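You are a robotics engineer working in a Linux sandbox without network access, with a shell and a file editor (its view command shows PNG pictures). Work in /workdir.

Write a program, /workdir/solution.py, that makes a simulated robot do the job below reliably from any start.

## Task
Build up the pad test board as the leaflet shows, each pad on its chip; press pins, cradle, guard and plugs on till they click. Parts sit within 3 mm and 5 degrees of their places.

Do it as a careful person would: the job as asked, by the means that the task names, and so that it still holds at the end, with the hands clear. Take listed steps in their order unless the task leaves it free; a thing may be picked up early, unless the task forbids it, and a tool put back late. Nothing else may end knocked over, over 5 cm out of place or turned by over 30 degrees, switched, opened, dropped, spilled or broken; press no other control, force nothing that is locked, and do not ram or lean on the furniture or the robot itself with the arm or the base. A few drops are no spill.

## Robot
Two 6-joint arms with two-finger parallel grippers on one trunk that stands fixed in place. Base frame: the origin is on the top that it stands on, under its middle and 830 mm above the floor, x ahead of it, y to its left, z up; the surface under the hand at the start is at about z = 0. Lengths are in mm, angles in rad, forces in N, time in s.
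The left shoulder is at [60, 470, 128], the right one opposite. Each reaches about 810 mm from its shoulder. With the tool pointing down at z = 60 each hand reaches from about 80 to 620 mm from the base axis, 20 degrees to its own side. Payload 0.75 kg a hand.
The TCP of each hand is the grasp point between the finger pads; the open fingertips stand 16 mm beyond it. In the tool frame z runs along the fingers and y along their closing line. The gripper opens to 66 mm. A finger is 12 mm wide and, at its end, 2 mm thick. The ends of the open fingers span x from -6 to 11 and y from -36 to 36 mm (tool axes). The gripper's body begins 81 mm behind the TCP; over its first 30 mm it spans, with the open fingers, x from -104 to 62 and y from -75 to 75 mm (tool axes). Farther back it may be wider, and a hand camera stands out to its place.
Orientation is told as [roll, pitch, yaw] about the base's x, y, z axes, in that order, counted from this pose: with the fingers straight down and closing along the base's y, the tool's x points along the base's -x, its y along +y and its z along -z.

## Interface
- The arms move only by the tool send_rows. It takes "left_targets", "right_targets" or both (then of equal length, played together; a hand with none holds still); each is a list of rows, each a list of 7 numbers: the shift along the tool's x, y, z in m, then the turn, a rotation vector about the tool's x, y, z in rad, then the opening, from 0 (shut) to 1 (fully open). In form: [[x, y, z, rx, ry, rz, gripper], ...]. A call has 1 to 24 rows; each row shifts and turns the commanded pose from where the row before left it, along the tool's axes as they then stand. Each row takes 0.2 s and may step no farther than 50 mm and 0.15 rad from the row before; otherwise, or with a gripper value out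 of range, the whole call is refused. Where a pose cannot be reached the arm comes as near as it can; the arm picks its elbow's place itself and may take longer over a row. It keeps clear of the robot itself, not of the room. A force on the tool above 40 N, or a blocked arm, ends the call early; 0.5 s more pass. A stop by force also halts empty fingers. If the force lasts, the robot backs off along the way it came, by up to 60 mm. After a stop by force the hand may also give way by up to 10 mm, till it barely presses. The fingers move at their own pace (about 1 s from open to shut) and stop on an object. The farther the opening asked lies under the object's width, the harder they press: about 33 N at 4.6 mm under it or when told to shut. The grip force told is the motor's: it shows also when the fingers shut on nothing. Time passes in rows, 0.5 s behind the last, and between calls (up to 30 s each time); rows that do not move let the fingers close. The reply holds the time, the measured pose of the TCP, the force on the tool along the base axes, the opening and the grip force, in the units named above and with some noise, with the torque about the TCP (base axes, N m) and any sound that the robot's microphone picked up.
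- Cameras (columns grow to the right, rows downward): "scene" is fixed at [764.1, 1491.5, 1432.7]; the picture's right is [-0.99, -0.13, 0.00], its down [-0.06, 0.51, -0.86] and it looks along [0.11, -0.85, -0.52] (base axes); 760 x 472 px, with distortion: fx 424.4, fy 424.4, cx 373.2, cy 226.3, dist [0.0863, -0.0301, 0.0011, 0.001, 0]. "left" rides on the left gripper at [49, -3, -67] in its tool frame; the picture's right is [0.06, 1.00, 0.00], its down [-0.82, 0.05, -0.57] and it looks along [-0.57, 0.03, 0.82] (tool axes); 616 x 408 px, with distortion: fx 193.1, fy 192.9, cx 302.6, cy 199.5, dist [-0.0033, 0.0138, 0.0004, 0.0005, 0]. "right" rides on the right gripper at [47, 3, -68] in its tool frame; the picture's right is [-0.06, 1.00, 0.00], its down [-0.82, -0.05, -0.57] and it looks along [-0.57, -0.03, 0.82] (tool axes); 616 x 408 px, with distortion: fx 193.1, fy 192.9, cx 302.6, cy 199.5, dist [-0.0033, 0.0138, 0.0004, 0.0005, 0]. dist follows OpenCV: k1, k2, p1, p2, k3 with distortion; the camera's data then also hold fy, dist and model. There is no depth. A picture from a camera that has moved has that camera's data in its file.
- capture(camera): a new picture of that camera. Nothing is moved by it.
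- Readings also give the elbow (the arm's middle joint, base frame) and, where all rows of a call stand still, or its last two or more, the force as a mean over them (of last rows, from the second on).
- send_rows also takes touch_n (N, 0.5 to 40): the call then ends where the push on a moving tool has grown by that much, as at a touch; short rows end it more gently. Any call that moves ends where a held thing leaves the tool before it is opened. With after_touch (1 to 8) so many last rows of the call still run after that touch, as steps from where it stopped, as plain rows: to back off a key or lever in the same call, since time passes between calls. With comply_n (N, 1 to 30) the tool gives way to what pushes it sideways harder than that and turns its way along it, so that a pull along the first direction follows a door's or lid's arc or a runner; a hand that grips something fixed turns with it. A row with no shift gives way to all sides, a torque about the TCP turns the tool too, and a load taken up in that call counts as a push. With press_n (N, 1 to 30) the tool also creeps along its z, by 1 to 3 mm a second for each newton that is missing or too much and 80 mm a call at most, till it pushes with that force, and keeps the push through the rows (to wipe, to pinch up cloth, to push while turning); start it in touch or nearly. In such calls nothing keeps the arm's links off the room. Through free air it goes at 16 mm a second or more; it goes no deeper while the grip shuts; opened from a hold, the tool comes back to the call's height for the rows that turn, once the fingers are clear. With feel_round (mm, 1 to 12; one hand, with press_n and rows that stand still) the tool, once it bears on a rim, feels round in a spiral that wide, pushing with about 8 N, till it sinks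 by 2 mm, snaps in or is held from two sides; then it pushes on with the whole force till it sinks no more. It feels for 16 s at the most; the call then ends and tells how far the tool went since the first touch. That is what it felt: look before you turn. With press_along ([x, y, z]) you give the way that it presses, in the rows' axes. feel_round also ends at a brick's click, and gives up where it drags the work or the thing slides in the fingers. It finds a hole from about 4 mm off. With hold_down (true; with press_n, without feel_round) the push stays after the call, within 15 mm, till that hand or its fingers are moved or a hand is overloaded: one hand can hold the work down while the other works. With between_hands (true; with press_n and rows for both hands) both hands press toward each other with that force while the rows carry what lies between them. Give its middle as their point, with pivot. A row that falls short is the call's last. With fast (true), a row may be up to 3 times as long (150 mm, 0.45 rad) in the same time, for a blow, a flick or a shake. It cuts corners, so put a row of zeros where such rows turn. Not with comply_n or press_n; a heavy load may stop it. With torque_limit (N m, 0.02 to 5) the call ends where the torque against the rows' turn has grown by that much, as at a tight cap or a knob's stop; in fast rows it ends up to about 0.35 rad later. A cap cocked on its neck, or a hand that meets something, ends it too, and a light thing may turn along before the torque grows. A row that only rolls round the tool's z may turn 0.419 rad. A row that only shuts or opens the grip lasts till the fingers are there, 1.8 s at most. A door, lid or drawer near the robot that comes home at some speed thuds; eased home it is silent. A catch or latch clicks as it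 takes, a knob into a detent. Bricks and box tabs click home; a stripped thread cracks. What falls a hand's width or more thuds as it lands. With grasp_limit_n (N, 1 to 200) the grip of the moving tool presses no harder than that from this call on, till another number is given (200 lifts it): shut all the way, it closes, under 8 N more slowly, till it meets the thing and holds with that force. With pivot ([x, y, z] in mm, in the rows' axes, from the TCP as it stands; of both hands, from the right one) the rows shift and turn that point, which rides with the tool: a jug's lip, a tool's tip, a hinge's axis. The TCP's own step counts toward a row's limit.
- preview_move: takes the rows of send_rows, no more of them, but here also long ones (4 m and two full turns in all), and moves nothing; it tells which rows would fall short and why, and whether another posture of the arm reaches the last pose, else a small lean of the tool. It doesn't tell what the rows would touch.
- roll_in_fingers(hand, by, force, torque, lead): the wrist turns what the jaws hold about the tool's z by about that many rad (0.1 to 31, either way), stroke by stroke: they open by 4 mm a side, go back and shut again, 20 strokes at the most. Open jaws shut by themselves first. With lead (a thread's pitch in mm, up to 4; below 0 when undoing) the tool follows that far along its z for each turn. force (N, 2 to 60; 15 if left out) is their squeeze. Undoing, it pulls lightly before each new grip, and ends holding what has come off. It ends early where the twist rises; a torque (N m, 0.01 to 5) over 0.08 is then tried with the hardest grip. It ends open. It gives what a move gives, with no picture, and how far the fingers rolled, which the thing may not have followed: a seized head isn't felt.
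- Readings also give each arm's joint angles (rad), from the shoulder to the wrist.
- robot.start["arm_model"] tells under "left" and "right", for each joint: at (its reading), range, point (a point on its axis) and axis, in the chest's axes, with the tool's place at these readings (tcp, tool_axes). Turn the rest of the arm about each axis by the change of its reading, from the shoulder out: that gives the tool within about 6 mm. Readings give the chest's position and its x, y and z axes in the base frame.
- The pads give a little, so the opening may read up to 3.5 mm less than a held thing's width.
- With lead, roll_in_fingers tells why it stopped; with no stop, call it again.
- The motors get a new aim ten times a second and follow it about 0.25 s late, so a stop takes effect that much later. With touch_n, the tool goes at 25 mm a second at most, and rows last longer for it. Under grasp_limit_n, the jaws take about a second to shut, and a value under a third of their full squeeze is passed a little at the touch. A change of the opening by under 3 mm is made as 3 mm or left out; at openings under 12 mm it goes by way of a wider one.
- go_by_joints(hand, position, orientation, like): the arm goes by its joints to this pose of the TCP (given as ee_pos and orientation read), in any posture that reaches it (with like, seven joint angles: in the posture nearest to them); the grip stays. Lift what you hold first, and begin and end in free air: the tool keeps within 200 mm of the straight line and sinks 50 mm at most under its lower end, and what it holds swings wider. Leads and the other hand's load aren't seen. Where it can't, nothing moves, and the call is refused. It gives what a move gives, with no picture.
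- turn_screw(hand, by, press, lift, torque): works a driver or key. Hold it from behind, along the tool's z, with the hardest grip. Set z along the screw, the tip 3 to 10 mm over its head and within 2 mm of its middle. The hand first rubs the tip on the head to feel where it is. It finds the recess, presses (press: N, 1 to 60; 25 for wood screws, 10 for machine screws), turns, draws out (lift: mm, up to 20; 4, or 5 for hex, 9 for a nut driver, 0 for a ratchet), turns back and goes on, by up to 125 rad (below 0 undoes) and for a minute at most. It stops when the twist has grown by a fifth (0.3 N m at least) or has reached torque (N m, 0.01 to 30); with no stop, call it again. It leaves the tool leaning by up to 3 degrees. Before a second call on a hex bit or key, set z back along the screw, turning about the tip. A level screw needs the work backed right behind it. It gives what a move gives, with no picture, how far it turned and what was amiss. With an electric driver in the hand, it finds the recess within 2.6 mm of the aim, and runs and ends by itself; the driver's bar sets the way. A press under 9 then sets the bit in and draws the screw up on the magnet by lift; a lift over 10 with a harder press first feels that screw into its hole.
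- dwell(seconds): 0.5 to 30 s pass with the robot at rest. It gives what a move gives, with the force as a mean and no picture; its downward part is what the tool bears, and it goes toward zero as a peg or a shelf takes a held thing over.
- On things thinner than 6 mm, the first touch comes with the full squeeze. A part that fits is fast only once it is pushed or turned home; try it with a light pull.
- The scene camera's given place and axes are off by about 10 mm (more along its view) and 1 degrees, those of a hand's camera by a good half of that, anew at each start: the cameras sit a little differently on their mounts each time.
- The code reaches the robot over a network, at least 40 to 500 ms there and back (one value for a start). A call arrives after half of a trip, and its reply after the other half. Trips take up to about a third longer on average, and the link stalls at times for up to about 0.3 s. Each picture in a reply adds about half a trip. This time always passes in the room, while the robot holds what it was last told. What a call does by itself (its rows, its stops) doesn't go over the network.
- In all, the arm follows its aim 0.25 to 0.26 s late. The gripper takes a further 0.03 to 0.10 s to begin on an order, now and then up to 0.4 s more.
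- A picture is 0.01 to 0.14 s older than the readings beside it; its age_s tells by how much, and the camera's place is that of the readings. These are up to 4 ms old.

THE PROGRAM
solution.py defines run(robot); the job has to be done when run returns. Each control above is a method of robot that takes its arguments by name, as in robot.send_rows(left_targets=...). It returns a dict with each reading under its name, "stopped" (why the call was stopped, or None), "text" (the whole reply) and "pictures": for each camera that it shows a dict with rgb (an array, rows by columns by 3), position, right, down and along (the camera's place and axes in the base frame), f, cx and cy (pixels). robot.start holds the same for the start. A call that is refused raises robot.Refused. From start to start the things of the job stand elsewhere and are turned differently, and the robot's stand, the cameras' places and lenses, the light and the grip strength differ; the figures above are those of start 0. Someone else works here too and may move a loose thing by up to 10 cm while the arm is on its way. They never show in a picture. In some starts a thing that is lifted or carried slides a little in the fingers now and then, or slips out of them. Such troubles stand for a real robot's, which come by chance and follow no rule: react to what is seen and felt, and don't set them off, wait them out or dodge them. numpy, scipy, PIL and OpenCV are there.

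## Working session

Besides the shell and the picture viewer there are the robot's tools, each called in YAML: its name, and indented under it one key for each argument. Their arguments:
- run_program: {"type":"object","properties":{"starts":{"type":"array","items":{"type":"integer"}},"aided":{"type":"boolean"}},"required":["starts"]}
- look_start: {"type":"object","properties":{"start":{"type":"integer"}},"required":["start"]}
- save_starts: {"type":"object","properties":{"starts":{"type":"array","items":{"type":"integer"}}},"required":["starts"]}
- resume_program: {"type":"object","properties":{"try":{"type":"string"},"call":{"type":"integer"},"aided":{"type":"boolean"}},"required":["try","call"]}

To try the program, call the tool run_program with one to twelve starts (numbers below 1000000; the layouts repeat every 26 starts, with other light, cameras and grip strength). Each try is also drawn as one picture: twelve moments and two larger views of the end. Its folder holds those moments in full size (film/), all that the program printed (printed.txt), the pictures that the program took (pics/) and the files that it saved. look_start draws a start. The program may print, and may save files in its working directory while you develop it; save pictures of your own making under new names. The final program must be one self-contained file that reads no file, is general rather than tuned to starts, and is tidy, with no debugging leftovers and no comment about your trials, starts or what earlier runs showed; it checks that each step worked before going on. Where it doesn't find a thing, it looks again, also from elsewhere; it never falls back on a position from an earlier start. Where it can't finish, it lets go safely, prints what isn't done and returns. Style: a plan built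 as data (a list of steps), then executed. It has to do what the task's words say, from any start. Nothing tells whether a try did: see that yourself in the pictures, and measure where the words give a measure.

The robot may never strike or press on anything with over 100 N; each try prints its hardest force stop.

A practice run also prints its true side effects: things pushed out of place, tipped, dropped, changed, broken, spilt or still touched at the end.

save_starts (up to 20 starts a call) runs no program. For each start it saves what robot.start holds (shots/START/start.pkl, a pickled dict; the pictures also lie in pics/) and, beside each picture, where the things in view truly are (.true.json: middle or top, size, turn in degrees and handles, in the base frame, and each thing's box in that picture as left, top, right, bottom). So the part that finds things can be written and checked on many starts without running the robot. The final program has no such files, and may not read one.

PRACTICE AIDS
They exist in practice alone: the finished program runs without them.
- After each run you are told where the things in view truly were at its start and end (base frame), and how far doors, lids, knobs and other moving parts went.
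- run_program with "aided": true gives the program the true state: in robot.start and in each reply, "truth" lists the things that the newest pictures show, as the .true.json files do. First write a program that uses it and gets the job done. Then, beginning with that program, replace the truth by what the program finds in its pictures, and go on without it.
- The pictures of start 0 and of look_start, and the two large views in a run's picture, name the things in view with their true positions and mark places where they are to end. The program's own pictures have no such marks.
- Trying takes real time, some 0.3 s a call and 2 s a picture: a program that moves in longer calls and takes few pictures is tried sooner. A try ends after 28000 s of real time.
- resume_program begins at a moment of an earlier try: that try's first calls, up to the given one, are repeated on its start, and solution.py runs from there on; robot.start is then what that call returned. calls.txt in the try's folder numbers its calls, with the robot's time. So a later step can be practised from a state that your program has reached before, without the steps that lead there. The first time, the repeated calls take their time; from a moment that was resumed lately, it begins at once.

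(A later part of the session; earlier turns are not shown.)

```bash
cd /workdir; ls; wc -l src/*; cat build.sh; cat src/o_mount.py
```

```text
build.sh
dev.py
devlib.py
ed.py
lay.py
lib0.py
old
p1.py
p2.py
p3.py
p4.py
p5.py
p6.py
p7.py
p8.py
p9.py
pics
runs
shots
show.py
solution.py
src
start0
t.py
t2.py
t22.py
t24.py
t3.py
t30.py
t31.py
t32.py
t33.py
t34.py
t35.py
t36.py
t37.py
t38.py
t39.py
t4.py
t40.py
v
vv.py
vw.py
x
    97 src/a_geom.py
    73 src/b_kin.py
   110 src/c_shape.py
   170 src/d_shot.py
   101 src/e_parts.py
   123 src/e_qkinds.py
   163 src/f_arm.py
    98 src/g_calib.py
   187 src/h_bench.py
   138 src/i_plan.py
   223 src/j_scene.py
   222 src/k_grasp.py
    62 src/l_moves.py
   159 src/m_survey.py
   115 src/n_stock.py
   348 src/o_mount.py
    75 src/z_plan.py
  2464 total
#!/bin/sh
# build.sh            : final solution.py (lines marked #D stripped)
# build.sh d ["[(run,step,steps),...]"] : debug build; when resumed, goes on from the matching runs/<run>/state_<step>.pkl
cd /workdir
if [ "$1" = d ]; then
  { cat x/dbg0.py; echo "RESUME=${2:-None}; QUIET=${QUIET:-1}"; cat src/*.py x/dbg1.py $EXTRA; } > solution.py
else
  cat src/*.py | grep -v '#D$' > solution.py
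fi
python -c "import ast;ast.parse(open('/workdir/solution.py').read())"


# ---------------------------------------------------------------- picking up and setting down

def lose(scene, thing, reason):
    scene.things = [each for each in scene.things if each is not thing]
    scene.last_seen = thing.centre
    raise Setback(f"the {thing.kind.name} {reason}")


def approach(scene, thing, move):
    """Bring the open hand to just before a grasp, and look whether the part is there."""
    arm, kind = move.arm, thing.kind
    make_way(scene, arm)
    grasp = arm.link.forward(move.pick)
    back = 35 + max(kind.size) / 4
    for up, behind in ((10, back), (30, back), (50, back), (50, 20), (60, 0), (35, 0)):
        q, reach = arm.link.solve(shift(z=up) @ grasp @ shift(z=-behind))
        if within_reach(q, reach) and scene.room(arm, q, OPEN).min() > 4:
            break
    if arm.width != OPEN:
        arm.grip(OPEN)
    go(scene, arm, q)
    shots = look_aside(scene, arm)
    arm.follow([q])
    shots.append(arm.look())
    found = [each for each in scene.recognise(shots, kind, thing.centre, 15, [thing])
             if not scene.taken(apply(each[1], kind.head), [thing])]
    keep(shots, kind, found[0][1] if found else thing.pose)  #D
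    note("approach", kind.name, np.array([each[0] for each in found]))  #D
    if not found or found[0][0] < LIKELY - 0.1:
        lose(scene, thing, "isn't where it was")
    near = [each for each in found if each[0] > 0.7 * found[0][0]]
    thing.pose = min(near, key=lambda each: norm(apply(each[1], kind.head) - apply(thing.pose, kind.head)))[1]
    check_truth(thing)  #D


def prepare(scene, things, seat):
    """Go up to whichever of the things is easiest to bring to the seat; gives it and what to do with it."""
    for arm in scene.arms:
        park(scene, arm)
    options = []
    for thing in sorted(things, key=lambda each: min(square_picks(scene, arm, each, each.pose).costs.min() for arm in scene.arms)):
        options.append((thing, choose_move(scene, thing, seat, limit=min((move.cost for _, move in options), default=np.inf))))
    thing, move = min(options, key=lambda pair: pair[1].cost)
    for _ in range(3):
        note("move", thing.kind.name, type(move).__name__, move.arm.name, move.cost, move.goal is seat)  #D
        if np.isinf(move.cost):
            lose(scene, thing, "can't be grasped")
        approach(scene, thing, move)
        planned, move = move, choose_move(scene, thing, seat, move)
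        if move.cost < planned.cost + 2 * DETOUR and np.abs(move.pick - planned.pick).max() < 0.55:
            note("then", type(move).__name__, move.cost, move.goal is seat)  #D
            return thing, move
        if move.cost > planned.cost + 2 * DETOUR:
            move = choose_move(scene, thing, seat)
    raise Setback(f"the {thing.kind.name} doesn't show clearly")


def come_down(scene, thing, arm, q, opening):
    """Set the fingers down at a posture beside a part; gives the tool's pose there."""
    target = arm.link.forward(q)
    arm.grip(opening)
    arm.line(shift(z=min(thing.kind.size[2], 30) / 2 + 20) @ target, 10)
    arm.settle(target, FINGERTIP, across=0.8, tries=14)
    arm.relax()
    left = arm.error(target, FINGERTIP)[2]
    note("at", left, apply(inverse(target) @ arm.tool, FINGERTIP) - FINGERTIP, np.arccos(-target[2, 2]) / DEG, opening, arm.force)  #D
    if left > 4:
        give_up(scene, thing, arm, q, "can't be got at")
    return target


def give_up(scene, thing, arm, q, reason):
    arm.failures.append(q)
    scene.misses.append(apply(thing.pose, thing.kind.head))
    arm.line(shift(z=40) @ arm.tool, 10)
    lose(scene, thing, reason)


def nudge(scene, thing, push):
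    """Push a part along with shut fingers."""
    arm = push.arm
    start = come_down(scene, thing, arm, push.pick, 0)
    for target in between(start, shift(*push.way) @ start, 6):
        if not arm.creep(target, FINGERTIP, 8, 0.6, 0) or norm(arm.error(target, FINGERTIP)) > 14:
            break
    note("nudged", arm.error(shift(*push.way) @ start, FINGERTIP), arm.force)  #D
    arm.line(shift(*-4 * unit(push.way[:2]), 40) @ arm.tool, 8)
    thing.pose = push.goal


def take(scene, thing, move, seat):
    arm, kind = move.arm, thing.kind
    grasp = come_down(scene, thing, arm, move.pick, move.opening)
    arm.grip(0, grasp_limit_n=kind.squeeze)
    note("shut", arm.opening)  #D
    least, most = kind.width - 4, kind.width + 1.1
    if move.goal is not seat:
        least, most = 1.5 if kind.round else least, most + 2
    if not least < arm.opening < most:
        arm.grip(max(move.opening, arm.opening + 4))
        give_up(scene, thing, arm, move.pick, "isn't between the fingers")
    scene.things.remove(thing)
    scene.handled.add(kind)
    arm.load = Thing(kind, shift(*(inverse(arm.tool) @ grasp)[:3, 3] * (1, 0, 1)) @ inverse(move.hold))
    arm.load.seat, arm.load.girth = arm.load.pose, arm.opening
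    arm.line(shift(z=20) @ grasp, 5)
    check_load(scene, arm)


def check_load(scene, arm):
    """Make sure that the hand still has its part."""
    load = arm.load
    if arm.opening < max(load.girth - 4, 1):
        arm.load, scene.last_seen = None, apply(arm.tool, FINGERTIP)
        raise Setback(f"the {load.kind.name} slipped out of the fingers")


def see_load(scene, arm, shots):
    """See how the part lies in the fingers."""
    check_load(scene, arm)
    load, views = arm.load, [shot.seen_in(shot.tool) for shot in shots]
    sigma = spread((3 if load.kind.round else 0.8, 0.3, 0.8), (0.6, 0.4, 0.7))
    fit = best_fit(views, load.kind, [load.seat], sigma, scene.rng, 2, 6)
    wider = best_fit(views, load.kind, [load.seat], spread((4, 0.6, 5), (1.5, 5, 1.5)), scene.rng, 4, 24, max(fit.score, 0.6))
    note("held", fit.score, wider.score, fit.count, to_twist(inverse(load.seat) @ fit.pose) / spread(1, 1), to_twist(inverse(load.seat) @ wider.pose) / spread(1, 1))  #D
    slid = wider.score > fit.score + 0.1
    fit = wider if slid else fit
    keep(views, load.kind, fit.pose, load.seat)  #D
    if fit.score > 0.3:
        load.pose = weigh_depth(arm, fit.pose)
        note("  taken", slid, to_twist(inverse(load.seat) @ load.pose) / spread(1, 1))  #D
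        load.seat = load.pose if slid else load.seat


def weigh_depth(arm, seen):
    """The camera tells poorly how far off a small part is: weigh that against the grasp, and against a slide down."""
    load, back = arm.load, inverse(seen)
    line = unit(apply(back, arm.lens[:3, 3]) - load.kind.head)
    slide = load.kind.head - apply(back @ load.seat, load.kind.head)
    doubt = np.diag(np.square((0.7, 0.3, 3)))
    blur = 0.02 * np.eye(3) + np.outer(line, line) * np.square(800 / load.kind.width ** 2)
    return seen @ shift(*doubt @ np.linalg.solve(doubt + blur, slide) - slide)


def leaving(scene, arm, where, slack, near=None):
    """The best way for the hand to leave its part at a pose, or at one that is as good."""
    load, arm.load = arm.load, None
    best = hold_costs(scene, arm, load.kind, where, [inverse(load.pose)], [load.girth + 6], (), slack, near)
    arm.load = load
    return best.costs[0], arm.link.forward(best.postures[0]) @ load.pose


def placing(scene, arm, where, near=None):
    cost, where = leaving(scene, arm, where, 4, near)
    if np.isinf(cost):
        raise Setback(f"the {arm.load.kind.name} is held awkwardly")
    return where


def release(scene, arm, where):
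    """Let go of the part, which now lies at this pose, and draw the hand up and back."""
    thing = Thing(arm.load.kind, where)
    arm.relax()
    arm.grip(arm.opening + 7, grasp_limit_n=200)
    arm.load = None
    scene.things.append(thing)
    arm.line(shift(z=22) @ arm.tool, 5)
    return thing


def set_down(scene, arm, spot):
    """Lay down what the hand holds at a free spot."""
    spot = placing(scene, arm, spot)
    target = spot @ inverse(arm.load.pose)
    go(scene, arm, arm.link.solve(shift(z=15) @ target)[0])
    check_load(scene, arm)
    arm.settle(shift(z=4) @ target, FINGERTIP, across=2, tries=3)
    arm.lower(target, FINGERTIP, 9, -1)
    check_load(scene, arm)
    release(scene, arm, spot)


def put_by(scene, arm):
    """Lay down what the hand holds at the best free spot, if need be just as it hangs."""
    kind = arm.load.kind
    hanging = pose(DOWNWARD) @ arm.load.pose
    hanging = shift(*-apply(hanging, kind.middle)[:2], -min(apply(hanging, kind.skin)[:, 2].min(), -FINGERTIP[2])) @ hanging
    for attitude in (kind.rests[0], hanging):
        spots = [spot @ inverse(kind.rests[0]) @ attitude for spot in free_spots(scene, arm.load)[:80]]
        costs = [leaving(scene, arm, spot, 2)[0] + norm(spot[:3, 3] - scene.board.centre) / 200 for spot in spots]
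        if np.isfinite(costs).any():
            return set_down(scene, arm, spots[np.argmin(costs)])
    raise Setback(f"there is no free spot for the {kind.name}")


# ---------------------------------------------------------------- mounting parts

# Where to try a part when it doesn't go in, in mm along and across the camera's view from where its place seems to be.
TRIALS = sorted(((1.4 * along + 0.7 * (across % 2), 1.2 * across) for along in range(-4, 5) for across in range(-2, 3)),
                key=lambda offset: np.hypot(offset[0] / 1.6, offset[1]))[:17]


def see_board(scene, arm, shots):
    """Note where the pictures put the board with all that is mounted on it; True if they show it."""
    for shot in scene.screen(shots, scene.board, *scene.mounted):
        shot.blockers += [(arm.load.kind.shape, shot.tool @ arm.load.pose)] if arm.load else []
    fit = best_fit(shots, scene.assembly, [scene.board.pose], spread(2, 0.6), scene.rng, 2, 8, 0.55)
    note("board", fit.score, fit.count, to_twist(inverse(scene.board.pose) @ fit.pose) / spread(1, 1))  #D
    if fit.score > 0.42 and fit.count > 60:
        scene.place_board(fit.pose)
    return fit.score > 0.42


def find_board_again(scene, arm):
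    """Look for a board that isn't where it was."""
    shots = [shot for _ in range(3) for shot in look_at(scene, arm, scene.board.centre, 330, [scene.board], True)]
    scene.screen(shots, scene.board, *scene.mounted)
    level = flat(*scene.board.pose[:2, 3], 0, heading(scene.board.pose))
    guesses = [level] + [guess for shot in shots for guess in green_patches(shot)]
    fit = best_fit(shots, scene.assembly, guesses, spread((15, 15, 1), (0.3, 0.3, 5)), scene.rng, 6, 20, 0.55)
    note("board again", fit.score, to_twist(inverse(scene.board.pose) @ fit.pose) / spread(1, 1))  #D
    if fit.score > 0.4:
        scene.place_board(fit.pose)
    raise Setback("the board wasn't where it had been")


def see_seat(scene, arm, part, seat, shots):
    """The pose of a seat, given in the board's frame, by the pictures."""
    if not see_board(scene, arm, shots):
        find_board_again(scene, arm)
    for host in scene.of(part.host):
        fit = fit_shape(shots, host.kind.shape, host.pose, spread(0.6, 0.4), (2.5, 2, 1.5))
        note("host", fit.score, fit.count, to_twist(inverse(host.pose) @ fit.pose) / spread(1, 1))  #D
        return fit.pose @ inverse(host.seat) @ seat
    return scene.board.pose @ seat


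def level_axes(tool):
    """Level axes ahead of the hand's camera and along the fingers' closing line, and the upright one."""
    across = unit(tool[:3, 1] * (1, 1, 0))
    return np.c_[np.cross(across, UP), across, UP]


def hover_over(scene, arm, part):
    """Bring the held part over its seat and see how both lie; gives the pose that the part is to take."""
    place = placing(scene, arm, scene.board.pose @ shift(*part.seat))
    for _ in range(3):
        seat = inverse(scene.board.pose) @ place
        seat = flat(*part.seat, heading(seat) if part.kind.round else np.round(heading(seat) / (np.pi / 2)) * np.pi / 2)
        hover = shift(z=part.entry + 18) @ place @ inverse(arm.load.pose)
        go(scene, arm, arm.link.solve(hover)[0])
        check_load(scene, arm)
        shots = look_aside(scene, arm, 30 + part.kind.width / 2)
        arm.line(hover, 15)
        shots.append(arm.look())
        see_load(scene, arm, shots)
        place = placing(scene, arm, see_seat(scene, arm, part, seat, shots), arm.q)
        if np.abs(arm.link.solve(place @ inverse(arm.load.pose))[0] - arm.q).max() < 0.3:
            return place
    raise Setback(f"the {part.kind.name} is held awkwardly")


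def line_up(scene, arm, part, place, above, across):
    """Hold the part still, that far above its guides and within across mm of its line."""
    start, point = shift(z=part.entry + above) @ place @ inverse(arm.load.pose), arm.load.pose[:3, 3]
    arm.settle(start, point, part.kind.size[0] / 2, across, 14)
    note("over", arm.error(start, point))  #D
    check_load(scene, arm)
    if norm(arm.error(start, point)[:2]) > 2.5 or arm.error(start, point)[2] > 5:
        raise Setback(f"the {part.kind.name} can't be held over its place")


def guide_in(scene, arm, part, place, offsets):
    """Try the part at these offsets from its place; gives where it went in, or None."""
    for offset in offsets:
        trial = shift(*level_axes(arm.tool)[:, :2] @ offset) @ place
        line_up(scene, arm, part, trial, 5, 1)
        line_up(scene, arm, part, trial, 1.3, 0.35)
        target, point = trial @ inverse(arm.load.pose), arm.load.pose[:3, 3]
        left = part.entry and arm.lower(target, point, 11, -0.5, part.kind.size[0] / 2)
        note("in", np.array(offset), left, arm.error(target, point))  #D
        if not part.entry or left < part.entry - 3.5:
            return trial
        arm.relax()
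        check_load(scene, arm)
        arm.line(shift(z=part.entry + 9) @ target, 5)


def put_in(scene, arm, part):
    """Bring the held part over its seat, guide it in and push it home; gives whether it clicked."""
    clicks = arm.clicks
    for offsets in (TRIALS[:1], TRIALS[:3], TRIALS[:7], TRIALS):
        if (place := guide_in(scene, arm, part, hover_over(scene, arm, part), offsets)) is not None:
            break
    else:
        raise Setback(f"the {part.kind.name} doesn't go in")
    target, point = place @ inverse(arm.load.pose), arm.load.pose[:3, 3]
    for _ in range(3):
        if part.clicks and arm.clicks == clicks:
            check_load(scene, arm)
            left = arm.lower(target, point, 37, -6, part.kind.size[0] / 2, 1.0)
            note("pushed", left, arm.clicks - clicks, arm.force, arm.error(target, point))  #D
            arm.relax()
    return release(scene, arm, place), arm.clicks > clicks


def see_mounted(scene, arm, thing, seat):
    """How the part lies in its seat: the twist from there, or None if it isn't near."""
    for step in (shift(z=25) @ arm.tool @ shift(z=-25), shift(z=25) @ arm.tool):
        q, reach = arm.link.solve(step)
        if within_reach(q, reach) and scene.room(arm, q, OPEN).min() > 3:
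            arm.follow([q])
            break
    arm.grip(OPEN)
    shots = [arm.look()] + look_aside(scene, arm)
    see_board(scene, arm, shots)
    scene.screen(shots, thing)
    sigma = spread((1.5, 1.5, 0.05), (0.1, 0.1, 0.01 if thing.kind.round else 2))
    fit = best_fit(shots, thing.kind, [scene.board.pose @ seat], sigma, scene.rng, 3, 10, 0.6)
    keep(shots, thing.kind, fit.pose)  #D
    note("mounted", fit.score, fit.count, to_twist(inverse(scene.board.pose @ seat) @ fit.pose) / spread(1, 1))  #D
    thing.pose = fit.pose
    return to_twist(inverse(scene.board.pose @ seat) @ fit.pose) if fit.score > 0.35 else None


def mount(scene, part):
    """Fetch a part and mount it on the board."""
    for _ in range(5):
        seat = scene.board.pose @ shift(*part.seat)
        thing, move = prepare(scene, find(scene, part.kind), seat)
        if isinstance(move, Push):
            nudge(scene, thing, move)
            continue
        take(scene, thing, move, seat)
        if move.goal is seat:
            break
        set_down(scene, move.arm, move.goal)
    else:
        raise Setback(f"the {part.kind.name} can't be brought to its place")
    thing, clicked = put_in(scene, move.arm, part)
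    seat = flat(*part.seat, np.round(heading(inverse(scene.board.pose) @ thing.pose) / (np.pi / 2)) * np.pi / 2)
    error = see_mounted(scene, move.arm, thing, seat)
    seated = error is not None and norm(error[:2]) < 2.2 and abs(error[2]) < 2.2 and abs(error[5]) < 3.5 * DEG
    if not (clicked or seated):
        raise Setback(f"the {part.kind.name} doesn't sit right")
    scene.add_mounted(thing, shift(*part.seat))
```

```bash
cd /workdir; cat src/z_plan.py src/n_stock.py src/j_scene.py
```

```text
# ---------------------------------------------------------------- the plan

# A part's seat is in the board's frame; entry is how far above it the part meets its guides, clicks whether it
# has to be pressed home, host the part that it has to be lined up with.
Part = namedtuple("Part", "kind seat entry clicks host", defaults=[0, False, None])
Step = namedtuple("Step", "what action details", defaults=[()])


def mounting(what, *part):
    return Step(what, mount, [Part(*part)])


PLAN = [
    Step("find the board, the trays and the leaflet", get_bearings),
    Step("make room for the arms", set_leaflet_aside),
    Step("find the parts", take_stock),
    mounting("lay the blue pad on its chip", BLUE_PAD, (-36, 12, 25.6)),
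    mounting("lay the pink pad on its chip", PINK_PAD, (0, 12, 27.6)),
    mounting("lay the yellow pad on its chip", YELLOW_PAD, (36, 12, 23.6)),
    mounting("set the heat sink on the pads", SINK, (0, 12, 31.6), 12.4),
    mounting("press the first pin in", PIN, (-66, -6, 22.6), 15, True),
    mounting("press the second pin in", PIN, (66, 30, 22.6), 15, True),
    mounting("press the third pin in", PIN, (66, -6, 22.6), 15, True),
    mounting("press the fourth pin in", PIN, (-66, 30, 22.6), 15, True),
    mounting("press the cradle on", CRADLE, (0, 12, 49.6), 12, True),
    mounting("lay the first fan in", FAN, (-22, 12, 64.6), 8, False, CRADLE),
    mounting("lay the second fan in", FAN, (22, 12, 64.6), 8, False, CRADLE),
    mounting("press the guard on", GUARD, (0, 12, 72.6), 12, True, CRADLE),
    mounting("press the red plug in", RED_PLUG, (-40, -39, 21.7), 10, True),
    mounting("press the white plug in", WHITE_PLUG, (0, -39, 21.7), 10, True),
    mounting("press the orange plug in", ORANGE_PLUG, (40, -39, 21.7), 10, True),
]
TIDYING = [
    Step("put the leaflet back", put_leaflet_back),
    Step("take the hands away", lambda scene: [park(scene, arm) for arm in scene.arms]),
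]
ATTEMPTS = 10


def recover(scene):
    """After a setback: ease off, rise a little, look for what has been moved and lay down what a hand holds."""
    for arm in scene.arms:
        arm.relax()
        if arm.tool[2, 3] < 130:
            arm.follow(at_height(arm.link, np.tile(arm.q, (4, 1)), arm.tool[2, 3] + np.linspace(8, 32, 4)))
    if scene.unsure:
        find_furniture_again(scene)
    for arm in scene.arms:
        if arm.load:
            check_load(scene, arm)
            put_by(scene, arm)


def carry_out(scene, step):
    """Try a step until it has worked; False if it never did."""
    for attempt in range(ATTEMPTS):
        try:
            if attempt:
                recover(scene)
            step.action(scene, *step.details)
            return True
        except Setback as setback:
            print(f"{step.what}: {setback}")
    return False


def run(robot):
    scene = Scene([Arm(robot, name) for name in ("left", "right")])
    undone = list(PLAN)
    while undone and carry_out(scene, undone[0]):
        undone.pop(0)
    undone += [step for step in [Step("lay down what is held", recover)] + TIDYING if not carry_out(scene, step)]
    print("not done: " + "; ".join(step.what for step in undone) if undone else "The board is built up.")


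# ---------------------------------------------------------------- taking stock

# The loose parts, those that are plainest to see first.
STOCK = {SINK: 1, CRADLE: 1, GUARD: 1, FAN: 2, BLUE_PAD: 1, YELLOW_PAD: 1, PINK_PAD: 1,
         RED_PLUG: 1, ORANGE_PLUG: 1, PIN: 4, WHITE_PLUG: 1}
SURE, LIKELY = 0.62, 0.42


def comb(scene, points, distance):
    """Pictures of many places, each taken by the nearer arm."""
    shots = []
    for arm in scene.arms:
        own = [point for point in points if scene.nearest_arm(point) is arm]
        if own:
            make_way(scene, arm)
        while own:
            point = own.pop(norm(np.array(own) - arm.tool[:3, 3], axis=1).argmin())
            shots += look_at(scene, arm, point, distance)
    return shots


def best_shots(shots, point, count=3):
    """The pictures that show a place from nearest and most steeply."""
    def worth(shot):
        line = shot.camera[:3, 3] - point
        framed = shot.shows(shot.project(point + lattice((-25, 25, 3), (-25, 25, 3), (0, 0, 1)))).mean()
        return framed ** 2 * line[2] / norm(line) ** 2.5

    return sorted(shots, key=worth)[-count:]


def look_closely(scene, kind, point):
    arm = scene.nearest_arm(point)
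    make_way(scene, arm)
    shots = look_at(scene, arm, point, 130 + max(kind.size) / 3)
    return shots and shots + look_aside(scene, arm)


def note_parts(scene, shots, centres, reach, kinds):
    """Add the missing parts that the pictures show around some places, with a closer look where in doubt."""
    plans = [PlanView(shots, centre[:2] - reach, centre[:2] + reach, 2, scene) for centre in centres]
    for kind in kinds:
        missing = STOCK[kind] - len(scene.of(kind))
        if missing <= 0:
            continue
        hints = [each for plan in plans for each in plan.suggest(kind, scene.things, 16, 20)
                 if kind in scene.handled or scene.level(apply(each[1], kind.head), -6) < BOARD.ground]
        hints = distinct(hints, [kind.middle], 20, 2 * missing + (8 if kind.round else 2))
        hints += [(0, where) for where in scene.likely_places(kind)]
        found = []
        for _, where in hints:
            point = apply(where, kind.middle)
            found += scene.recognise(best_shots(shots, point), kind, point, 6)
        note(kind.name, np.array([merit for merit, _ in distinct(found, [kind.head], 0.8 * kind.width, missing + 4)]))  #D
        checked = []
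        for merit, where in distinct(found, [kind.head], 0.8 * kind.width, missing + 4):
            point = apply(where, kind.middle)
            if merit < 0.1 or scene.taken(kind, where) or sum(each[0] > SURE for each in checked) >= missing:
                continue
            if merit < SURE and (close := look_closely(scene, kind, point)):
                checked += scene.recognise(close, kind, point, 10)[:1]
                note(" closer", checked and checked[-1][0])  #D
            else:
                checked.append((merit, where))
            checked = distinct(checked, [kind.head], 0.8 * kind.width, missing + 4)
        for merit, where in checked:
            if merit > LIKELY and len(scene.of(kind)) < STOCK[kind] and not scene.taken(kind, where):
                scene.things.append(Thing(kind, where))
                check_truth(scene.things[-1])  #D


def take_stock(scene, kinds=tuple(STOCK), reach=270):
    """Go over the trays, the board and the top around them, and note where the parts lie."""
    grounds = scene.of(SINK_TRAY, FAN_TRAY, BOARD)
    points = [apply(tray.pose, point) for tray in grounds
              for point in lattice((60 - reach, reach - 60, 4), (80 - reach, reach - 80, 4), (10, 10, 1))
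              if tray is not scene.board]
    shots = comb(scene, points + [scene.board.centre], 200)
    if scene.overview:
        scene.calibrate(scene.overview + shots, (3,))
        scene.overview = []
    note_parts(scene, shots, [ground.centre for ground in grounds], reach, kinds)


def find_furniture_again(scene):
    """Overlook the bench with the empty hands, after the board or a tray has been moved."""
    shots, trays = [], {tray: tray.pose for tray in scene.of(SINK_TRAY, FAN_TRAY)}
    for arm in scene.arms:
        make_way(scene, arm)
        for q in [] if arm.load else [lookout(arm, *place) for place in LOOKOUTS]:
            if scene.route(arm, q) is not None:
                go(scene, arm, q)
                shots.append(arm.look())
    found = [scene.find_again(shots, thing) for thing in (scene.board, *trays)]
    scene.unsure = not all(found)
    if not found[0]:
        raise Setback("the board isn't to be seen")
    if any(norm(to_twist(inverse(before) @ tray.pose) / spread(8, 3)) > 1 for tray, before in trays.items()):
        scene.things = [thing for thing in scene.things if not thing.kind.holds or thing in scene.mounted]
        take_stock(scene)


def find(scene, kind):
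    """The loose parts of a kind; where none is known, they are looked for, first where the last one was lost."""
    if not scene.loose(kind) and scene.last_seen is not None:
        points = scene.last_seen * (1, 1, 0) + lattice((-65, 65, 2), (-65, 65, 2), (15, 15, 1))
        note_parts(scene, comb(scene, [*points, points.mean(0)], 190), [scene.last_seen], 150, [kind])
    scene.last_seen = None
    if not scene.loose(kind):
        take_stock(scene, [kind], scene.rng.uniform(260, 330))
    if not scene.loose(kind):
        raise Setback(f"no {kind.name} is to be seen")
    return scene.loose(kind)


# ---------------------------------------------------------------- finding things

WORKSPACE = np.array([(-80, -620), (900, 620)])


def paper_share(shots, where):
    """How much of the leaflet's sheet, if it stood there, is brighter than most of each picture."""
    spots = lattice((-190, 190, 7), (0.1, 0.9, 5))
    spots = apply(where, np.c_[spots[:, 0], 153 * spots[:, 1] - 96, 262 * spots[:, 1] + 2])
    bright = []
    for shot in shots:
        pixels = shot.project(spots)
        values = shot.sample(shot.smooth, pixels).mean(1)[shot.shows(pixels)]
        bright.extend(values > np.median(shot.smooth[::8, ::8].mean(2)[shot.free[::8, ::8]]))
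    return np.mean(bright or 0)


def paint_seen(shots, kind, where):
    """How well the pictures show a part's paint at each group of its spots, and not at its foils."""
    def level(points):
        values = [colour_match(kind.paint, shot.sample(shot.smooth, pixels)[None])[0][shot.shows(pixels)]
                  for shot in shots for pixels in [shot.project(apply(where, points))]]
        return np.concatenate(values).mean() if any(map(len, values)) else np.nan

    if not kind.paint:
        return 1.0
    return np.nan_to_num(np.min([level(group) for group in kind.spots]) - sum(map(level, kind.foils)))


def ripple(shots, where, low, high):
    """How much the pictures' brightness changes along a stretch of a rod, on a log scale."""
    heights = np.arange(low, high, 0.6)
    points = apply(where, lattice((-1.5, 1.5, 2), (-1.5, 1.5, 2), (heights[0], heights[-1], len(heights))))
    changes = [np.abs(np.gradient(np.log(shot.sample(shot.smooth, pixels).mean(1) + 8).reshape(4, -1), axis=1)).mean()
               for shot in shots for pixels in [shot.project(points)] if shot.shows(pixels).all()]
    return np.log(np.mean(changes or 0.02) + 0.005)


def likeness(shots, kind, where):
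    """How far, from 0 to 1, the surface of a part at this pose looks as it should; a pin is known by its spring."""
    if kind is not PIN:
        return ramp(paint_seen(shots, kind, where), -0.2, 0.33)
    if where[2, 2] > 0.9:
        return 0.85
    coil = ripple(shots, where, 18.5, 28.5) - 0.5 * ripple(shots, where, 32.5, 39.5)
    return ramp(coil + 0.7 * np.clip(paint_seen(shots, kind, where), -1, 1), -2.5, -0.3)


class Scene(Bench):
    """The bench, and what the pictures tell about the things on it."""

    def __init__(self, arms):
        super().__init__(arms, [Thing(POST, np.eye(4))] + [Thing(FOOT, shift(*arm.told.stand[:2, 3])) for arm in arms])
        self.rng = np.random.default_rng(0)
        self.board, self.assembly, self.mounted = None, copy.copy(BOARD), []
        self.leaflet_home, self.last_seen, self.overview = None, None, []
        self.handled, self.misses, self.unsure = {}, [], False

    def loose(self, kind):
        return [thing for thing in self.of(kind) if thing not in self.mounted]

    def taken(self, kind, where, but=()):
        """Whether a known part is in the way of one at this pose; large parts may sit over mounted ones."""
        return any(gaps(thing.kind.solids, thing.pose, apply(where, kind.head)[None, None], np.zeros(1))[0] < 1
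                   for thing in self.things if thing.kind.holds and thing not in but
                   and (kind.round or thing.kind is kind or thing not in self.mounted))

    def likely_places(self, kind):
        """The poses of rods that stand in their rack, and the seat that a part of this kind was on its way to."""
        trays = self.of(SINK_TRAY if kind is PIN else FAN_TRAY) if kind.round else []
        seats = [self.board.pose @ self.handled[kind]] if kind in self.handled else []
        return [tray.pose @ shift(*hole) for tray in trays for hole in tray.kind.holes] + seats

    def place_board(self, where):
        self.board.pose = where
        for thing in self.mounted:
            thing.pose = where @ thing.seat

    def add_mounted(self, thing, seat):
        thing.seat, kind, whole = seat, thing.kind, self.assembly
        self.mounted.append(thing)
        self.handled.pop(kind)
        self.place_board(self.board.pose)
        whole.shape = whole.shape.joined(kind.shape, seat[:3, 3])
        whole.sketch = whole.sketch.joined(kind.sketch, seat[:3, 3])

    def screen(self, shots, *but):
        """Tell the pictures which things stand in the view."""
        for shot in shots:
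            shot.blockers = [(thing.kind.shape, thing.pose) for thing in self.things if thing not in but]
        return shots

    def find_board(self, shots):
        """Find the board in pictures whose cameras are only roughly known; True if both arms saw it."""
        board = Thing(BOARD, None)
        sightings = [sight(shot, board, guesses, 14, self.rng) for shot in shots if (guesses := green_patches(shot))]
        sightings = [each for each in sightings if each]
        if not sightings:
            return False
        poses = np.array([shot.camera @ seen for shot, _, seen, _ in sightings])
        agree = (norm(poses[:, None, :2, 3] - poses[:, :2, 3], axis=2) < 130) & (poses[:, :2, 0] @ poses[:, :2, 0].T > 0.8)
        board.pose = poses[agree.sum(1).argmax()]
        sightings = [each for each, good in zip(sightings, agree[agree.sum(1).argmax()]) if good]
        self.things = [thing for thing in self.things if thing is not self.board] + [board]
        self.board = board
        adjust(self.arms, sightings)
        return len({shot.arm for shot, _, _, _ in sightings}) == len(self.arms)

    def calibrate(self, shots, doubts):
        """Refine the arms' models on the board and the trays, which lie within doubt mm of where they seem."""
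        for doubt in doubts:
            for shot in shots:
                shot.refresh()
            sightings = [sight(self.screen([shot], thing)[0], thing, [thing.pose], doubt, self.rng)
                         for thing in self.of(BOARD, SINK_TRAY, FAN_TRAY) for shot in shots
                         if self.share_seen(shot, thing) > 0.4]
            if any(sightings):
                adjust(self.arms, [each for each in sightings if each])
                self.place_board(self.board.pose)
        for shot in shots:
            shot.refresh()

    def share_seen(self, shot, thing):
        """How much of a thing's outline the picture shows from near enough."""
        line = shot.camera[:3, 3] - thing.centre
        if norm(line) > 650 or line[2] < 0.45 * norm(line):
            return 0
        whole = thing.kind.sketch.outline(apply(inverse(thing.pose), shot.camera[:3, 3]))[0]
        return len(self.screen([shot], thing)[0].outline(thing.kind.sketch, thing.pose)[0]) / len(whole)

    def find_furniture(self, shots):
        """Find the leaflet, the signs and the trays."""
        self.things = self.of(POST, FOOT, BOARD)
        wide = PlanView(shots, (-250, -780), (920, 780), 5, self)
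        self.things += [Thing(SIGN, where) for score, where in wide.suggest(SIGN, (), 1, 0) if score > 0.25]
        self.pick_out(shots, wide, LEAFLET, 14)
        close = PlanView(shots, *WORKSPACE, 3.5, self)
        for kind in (SINK_TRAY, FAN_TRAY):
            self.pick_out(shots, close, kind, 4)

    def pick_out(self, shots, plan, kind, count):
        """Add the likeliest of the places for a large thing that stands on the top."""
        sigma, candidates = spread((15, 12, 0.01), (0.01, 0.01, 3)), []
        self.screen(shots)
        for score, where in plan.suggest(kind, (), count, 30):
            if all(norm(where[:2, 3] - thing.pose[:2, 3]) > 130 for thing in self.things):
                for slide in (0, -25, 25):
                    fit = fit_shape(shots, kind.sketch, where @ shift(slide), sigma, (10, 7, 5, 3))
                    paper = paper_share(shots, fit.pose) - 0.7 if kind is LEAFLET else 0
                    candidates.append((fit.score * min(1, fit.count / 100) + score + paper / 2, fit.pose))
        score, where = max(candidates, key=lambda pair: pair[0], default=(0, None))
        if score > 0.55:
            self.things.append(Thing(kind, where))

    def find_again(self, shots, thing):
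        """Note where a tray or the board has been moved to; False if the pictures don't show it."""
        kind, old = self.assembly if thing is self.board else thing.kind, flat(*thing.pose[:2, 3], 0, heading(thing.pose))
        plan = PlanView(shots, old[:2, 3] - 290, old[:2, 3] + 290, 3, Bench(self.arms, self.of(LEAFLET, SIGN)))
        guesses = [where for _, where in plan.suggest(thing.kind, (), 8, 25, 80) if where[:2, 0] @ old[:2, 0] > 0.3]
        sigma, fits = spread((10, 10, 0.01), (0.01, 0.01, 3)), []
        for shot in shots:
            shot.blockers = [(other.kind.shape, other.pose) for other in self.of(LEAFLET, SIGN)]
        for guess in [old] + guesses:
            near = [shot for shot in shots if norm(shot.camera[:3, 3] - guess[:3, 3]) < 520] or shots
            fits.append(fit_shape(near, kind.sketch, guess, sigma, (10, 7, 5, 3, 2)))
        fit = max(fits, key=lambda each: each.score * min(1, each.count / 150))
        note("again", kind.name, np.array([each.score for each in fits]), fit.count, to_twist(inverse(old) @ fit.pose) / spread(1, 1))  #D
        if fit.score < 0.35 or fit.count < 100:
            return False
        thing.pose = flat(*fit.pose[:2, 3], 0, heading(fit.pose))
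        self.place_board(self.board.pose)
        return True

    def see_trays(self, shots):
        """Note where close pictures put the trays; False if one isn't where it was."""
        for tray in self.of(SINK_TRAY, FAN_TRAY):
            if near := [shot for shot in self.screen(shots, tray) if norm(shot.camera[:2, 3] - tray.centre[:2]) < 230]:
                fit = fit_shape(near, tray.kind.shape, tray.pose, spread((2, 2, 0.01), (0.01, 0.01, 0.6)), (5, 3, 2, 1.5))
                if fit.count > 100 and fit.score < 0.3:
                    return False
                if fit.count > 100 and fit.score > 0.55:
                    tray.pose = fit.pose
        return True

    def fit_part(self, shots, kind, guess):
        """The best fit near a guess; a lying rod is taken to lie flat unless it clearly leans on something."""
        if not kind.round or abs(guess[2, 2]) > 0.9:
            return best_fit(shots, kind, [guess], spread(4, (5, 5, 0.01 if kind.round else 5)), self.rng, 2, 12)
        eye, length = np.mean([shot.camera[:3, 3] for shot in shots], 0), kind.size[2] - 7
        ends = apply(guess, np.outer((0, length), UP))
        slope, poses = length * (guess[2, 2] - kind.rests[0][2, 2]), []
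        for rise in ((slope, 0), (slope + 10, -3), (0, 0))[:2 + (abs(slope) > 3)]:
            tip, head = ends + (eye - ends) * (rise / (eye - ends)[:, 2])[:, None]
            poses.append(along(head - unit(head - tip) * length, unit(head - tip)))
        lying = best_fit(shots, kind, poses[:1], spread(4, (14, 1, 0.01)), self.rng, 1, 12)
        leaning = best_fit(shots, kind, poses[1:], spread(4, (14, 14, 0.01)), self.rng, 1, 12)
        return leaning if leaning.score > lying.score + 0.05 else lying

    def merit(self, shots, kind, fit):
        """How sure it is, from 0 to 1, that a loose part lies where the fit puts it."""
        points = apply(fit.pose, kind.skin)
        afloat = abs((points[:, 2] - self.level(points)).min()) - 4 * kind.rise
        afloat *= not any(gaps(thing.kind.solids, thing.pose, points[None], 0 * points[:, 0])[0] < 3 for thing in self.mounted)
        framed = max(shot.shows(shot.project(points)).mean() for shot in shots)
        head = apply(fit.pose, kind.head)
        trust = 0.8 ** sum(norm((head - miss)[:2]) < 8 for miss in self.misses)
        if self.level(head, -6) == BOARD.ground:
            trust *= 0.75 * (kind in self.handled)
        return (trust * fit.score * min(1, fit.count / 30) * ramp(afloat, 30, 5) * ramp(framed, 0.4, 0.85)
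                * likeness(shots, kind, fit.pose))

    def recognise(self, shots, kind, around, reach, but=()):
        """The merits and poses, best first, of the parts of a kind that close pictures show around a place."""
        others = [thing for thing in self.things if thing not in but]
        reach += max(kind.size) / 2 + 8
        plan = PlanView(self.screen(shots, *but), around[:2] - reach, around[:2] + reach, 1 + max(kind.size) / 120, self)
        guesses = [guess for _, guess in plan.suggest(kind, others, 10 if kind.round else 3, 9, 15)]
        guesses += [where for where in self.likely_places(kind) if norm(where[:2, 3] - around[:2]) < reach]
        guesses += [thing.pose for thing in but]
        fits = [self.fit_part(shots, kind, guess) for guess in guesses]
        return distinct([(self.merit(shots, kind, fit), fit.pose) for fit in fits], [kind.head], 0.8 * kind.width, 4)
```

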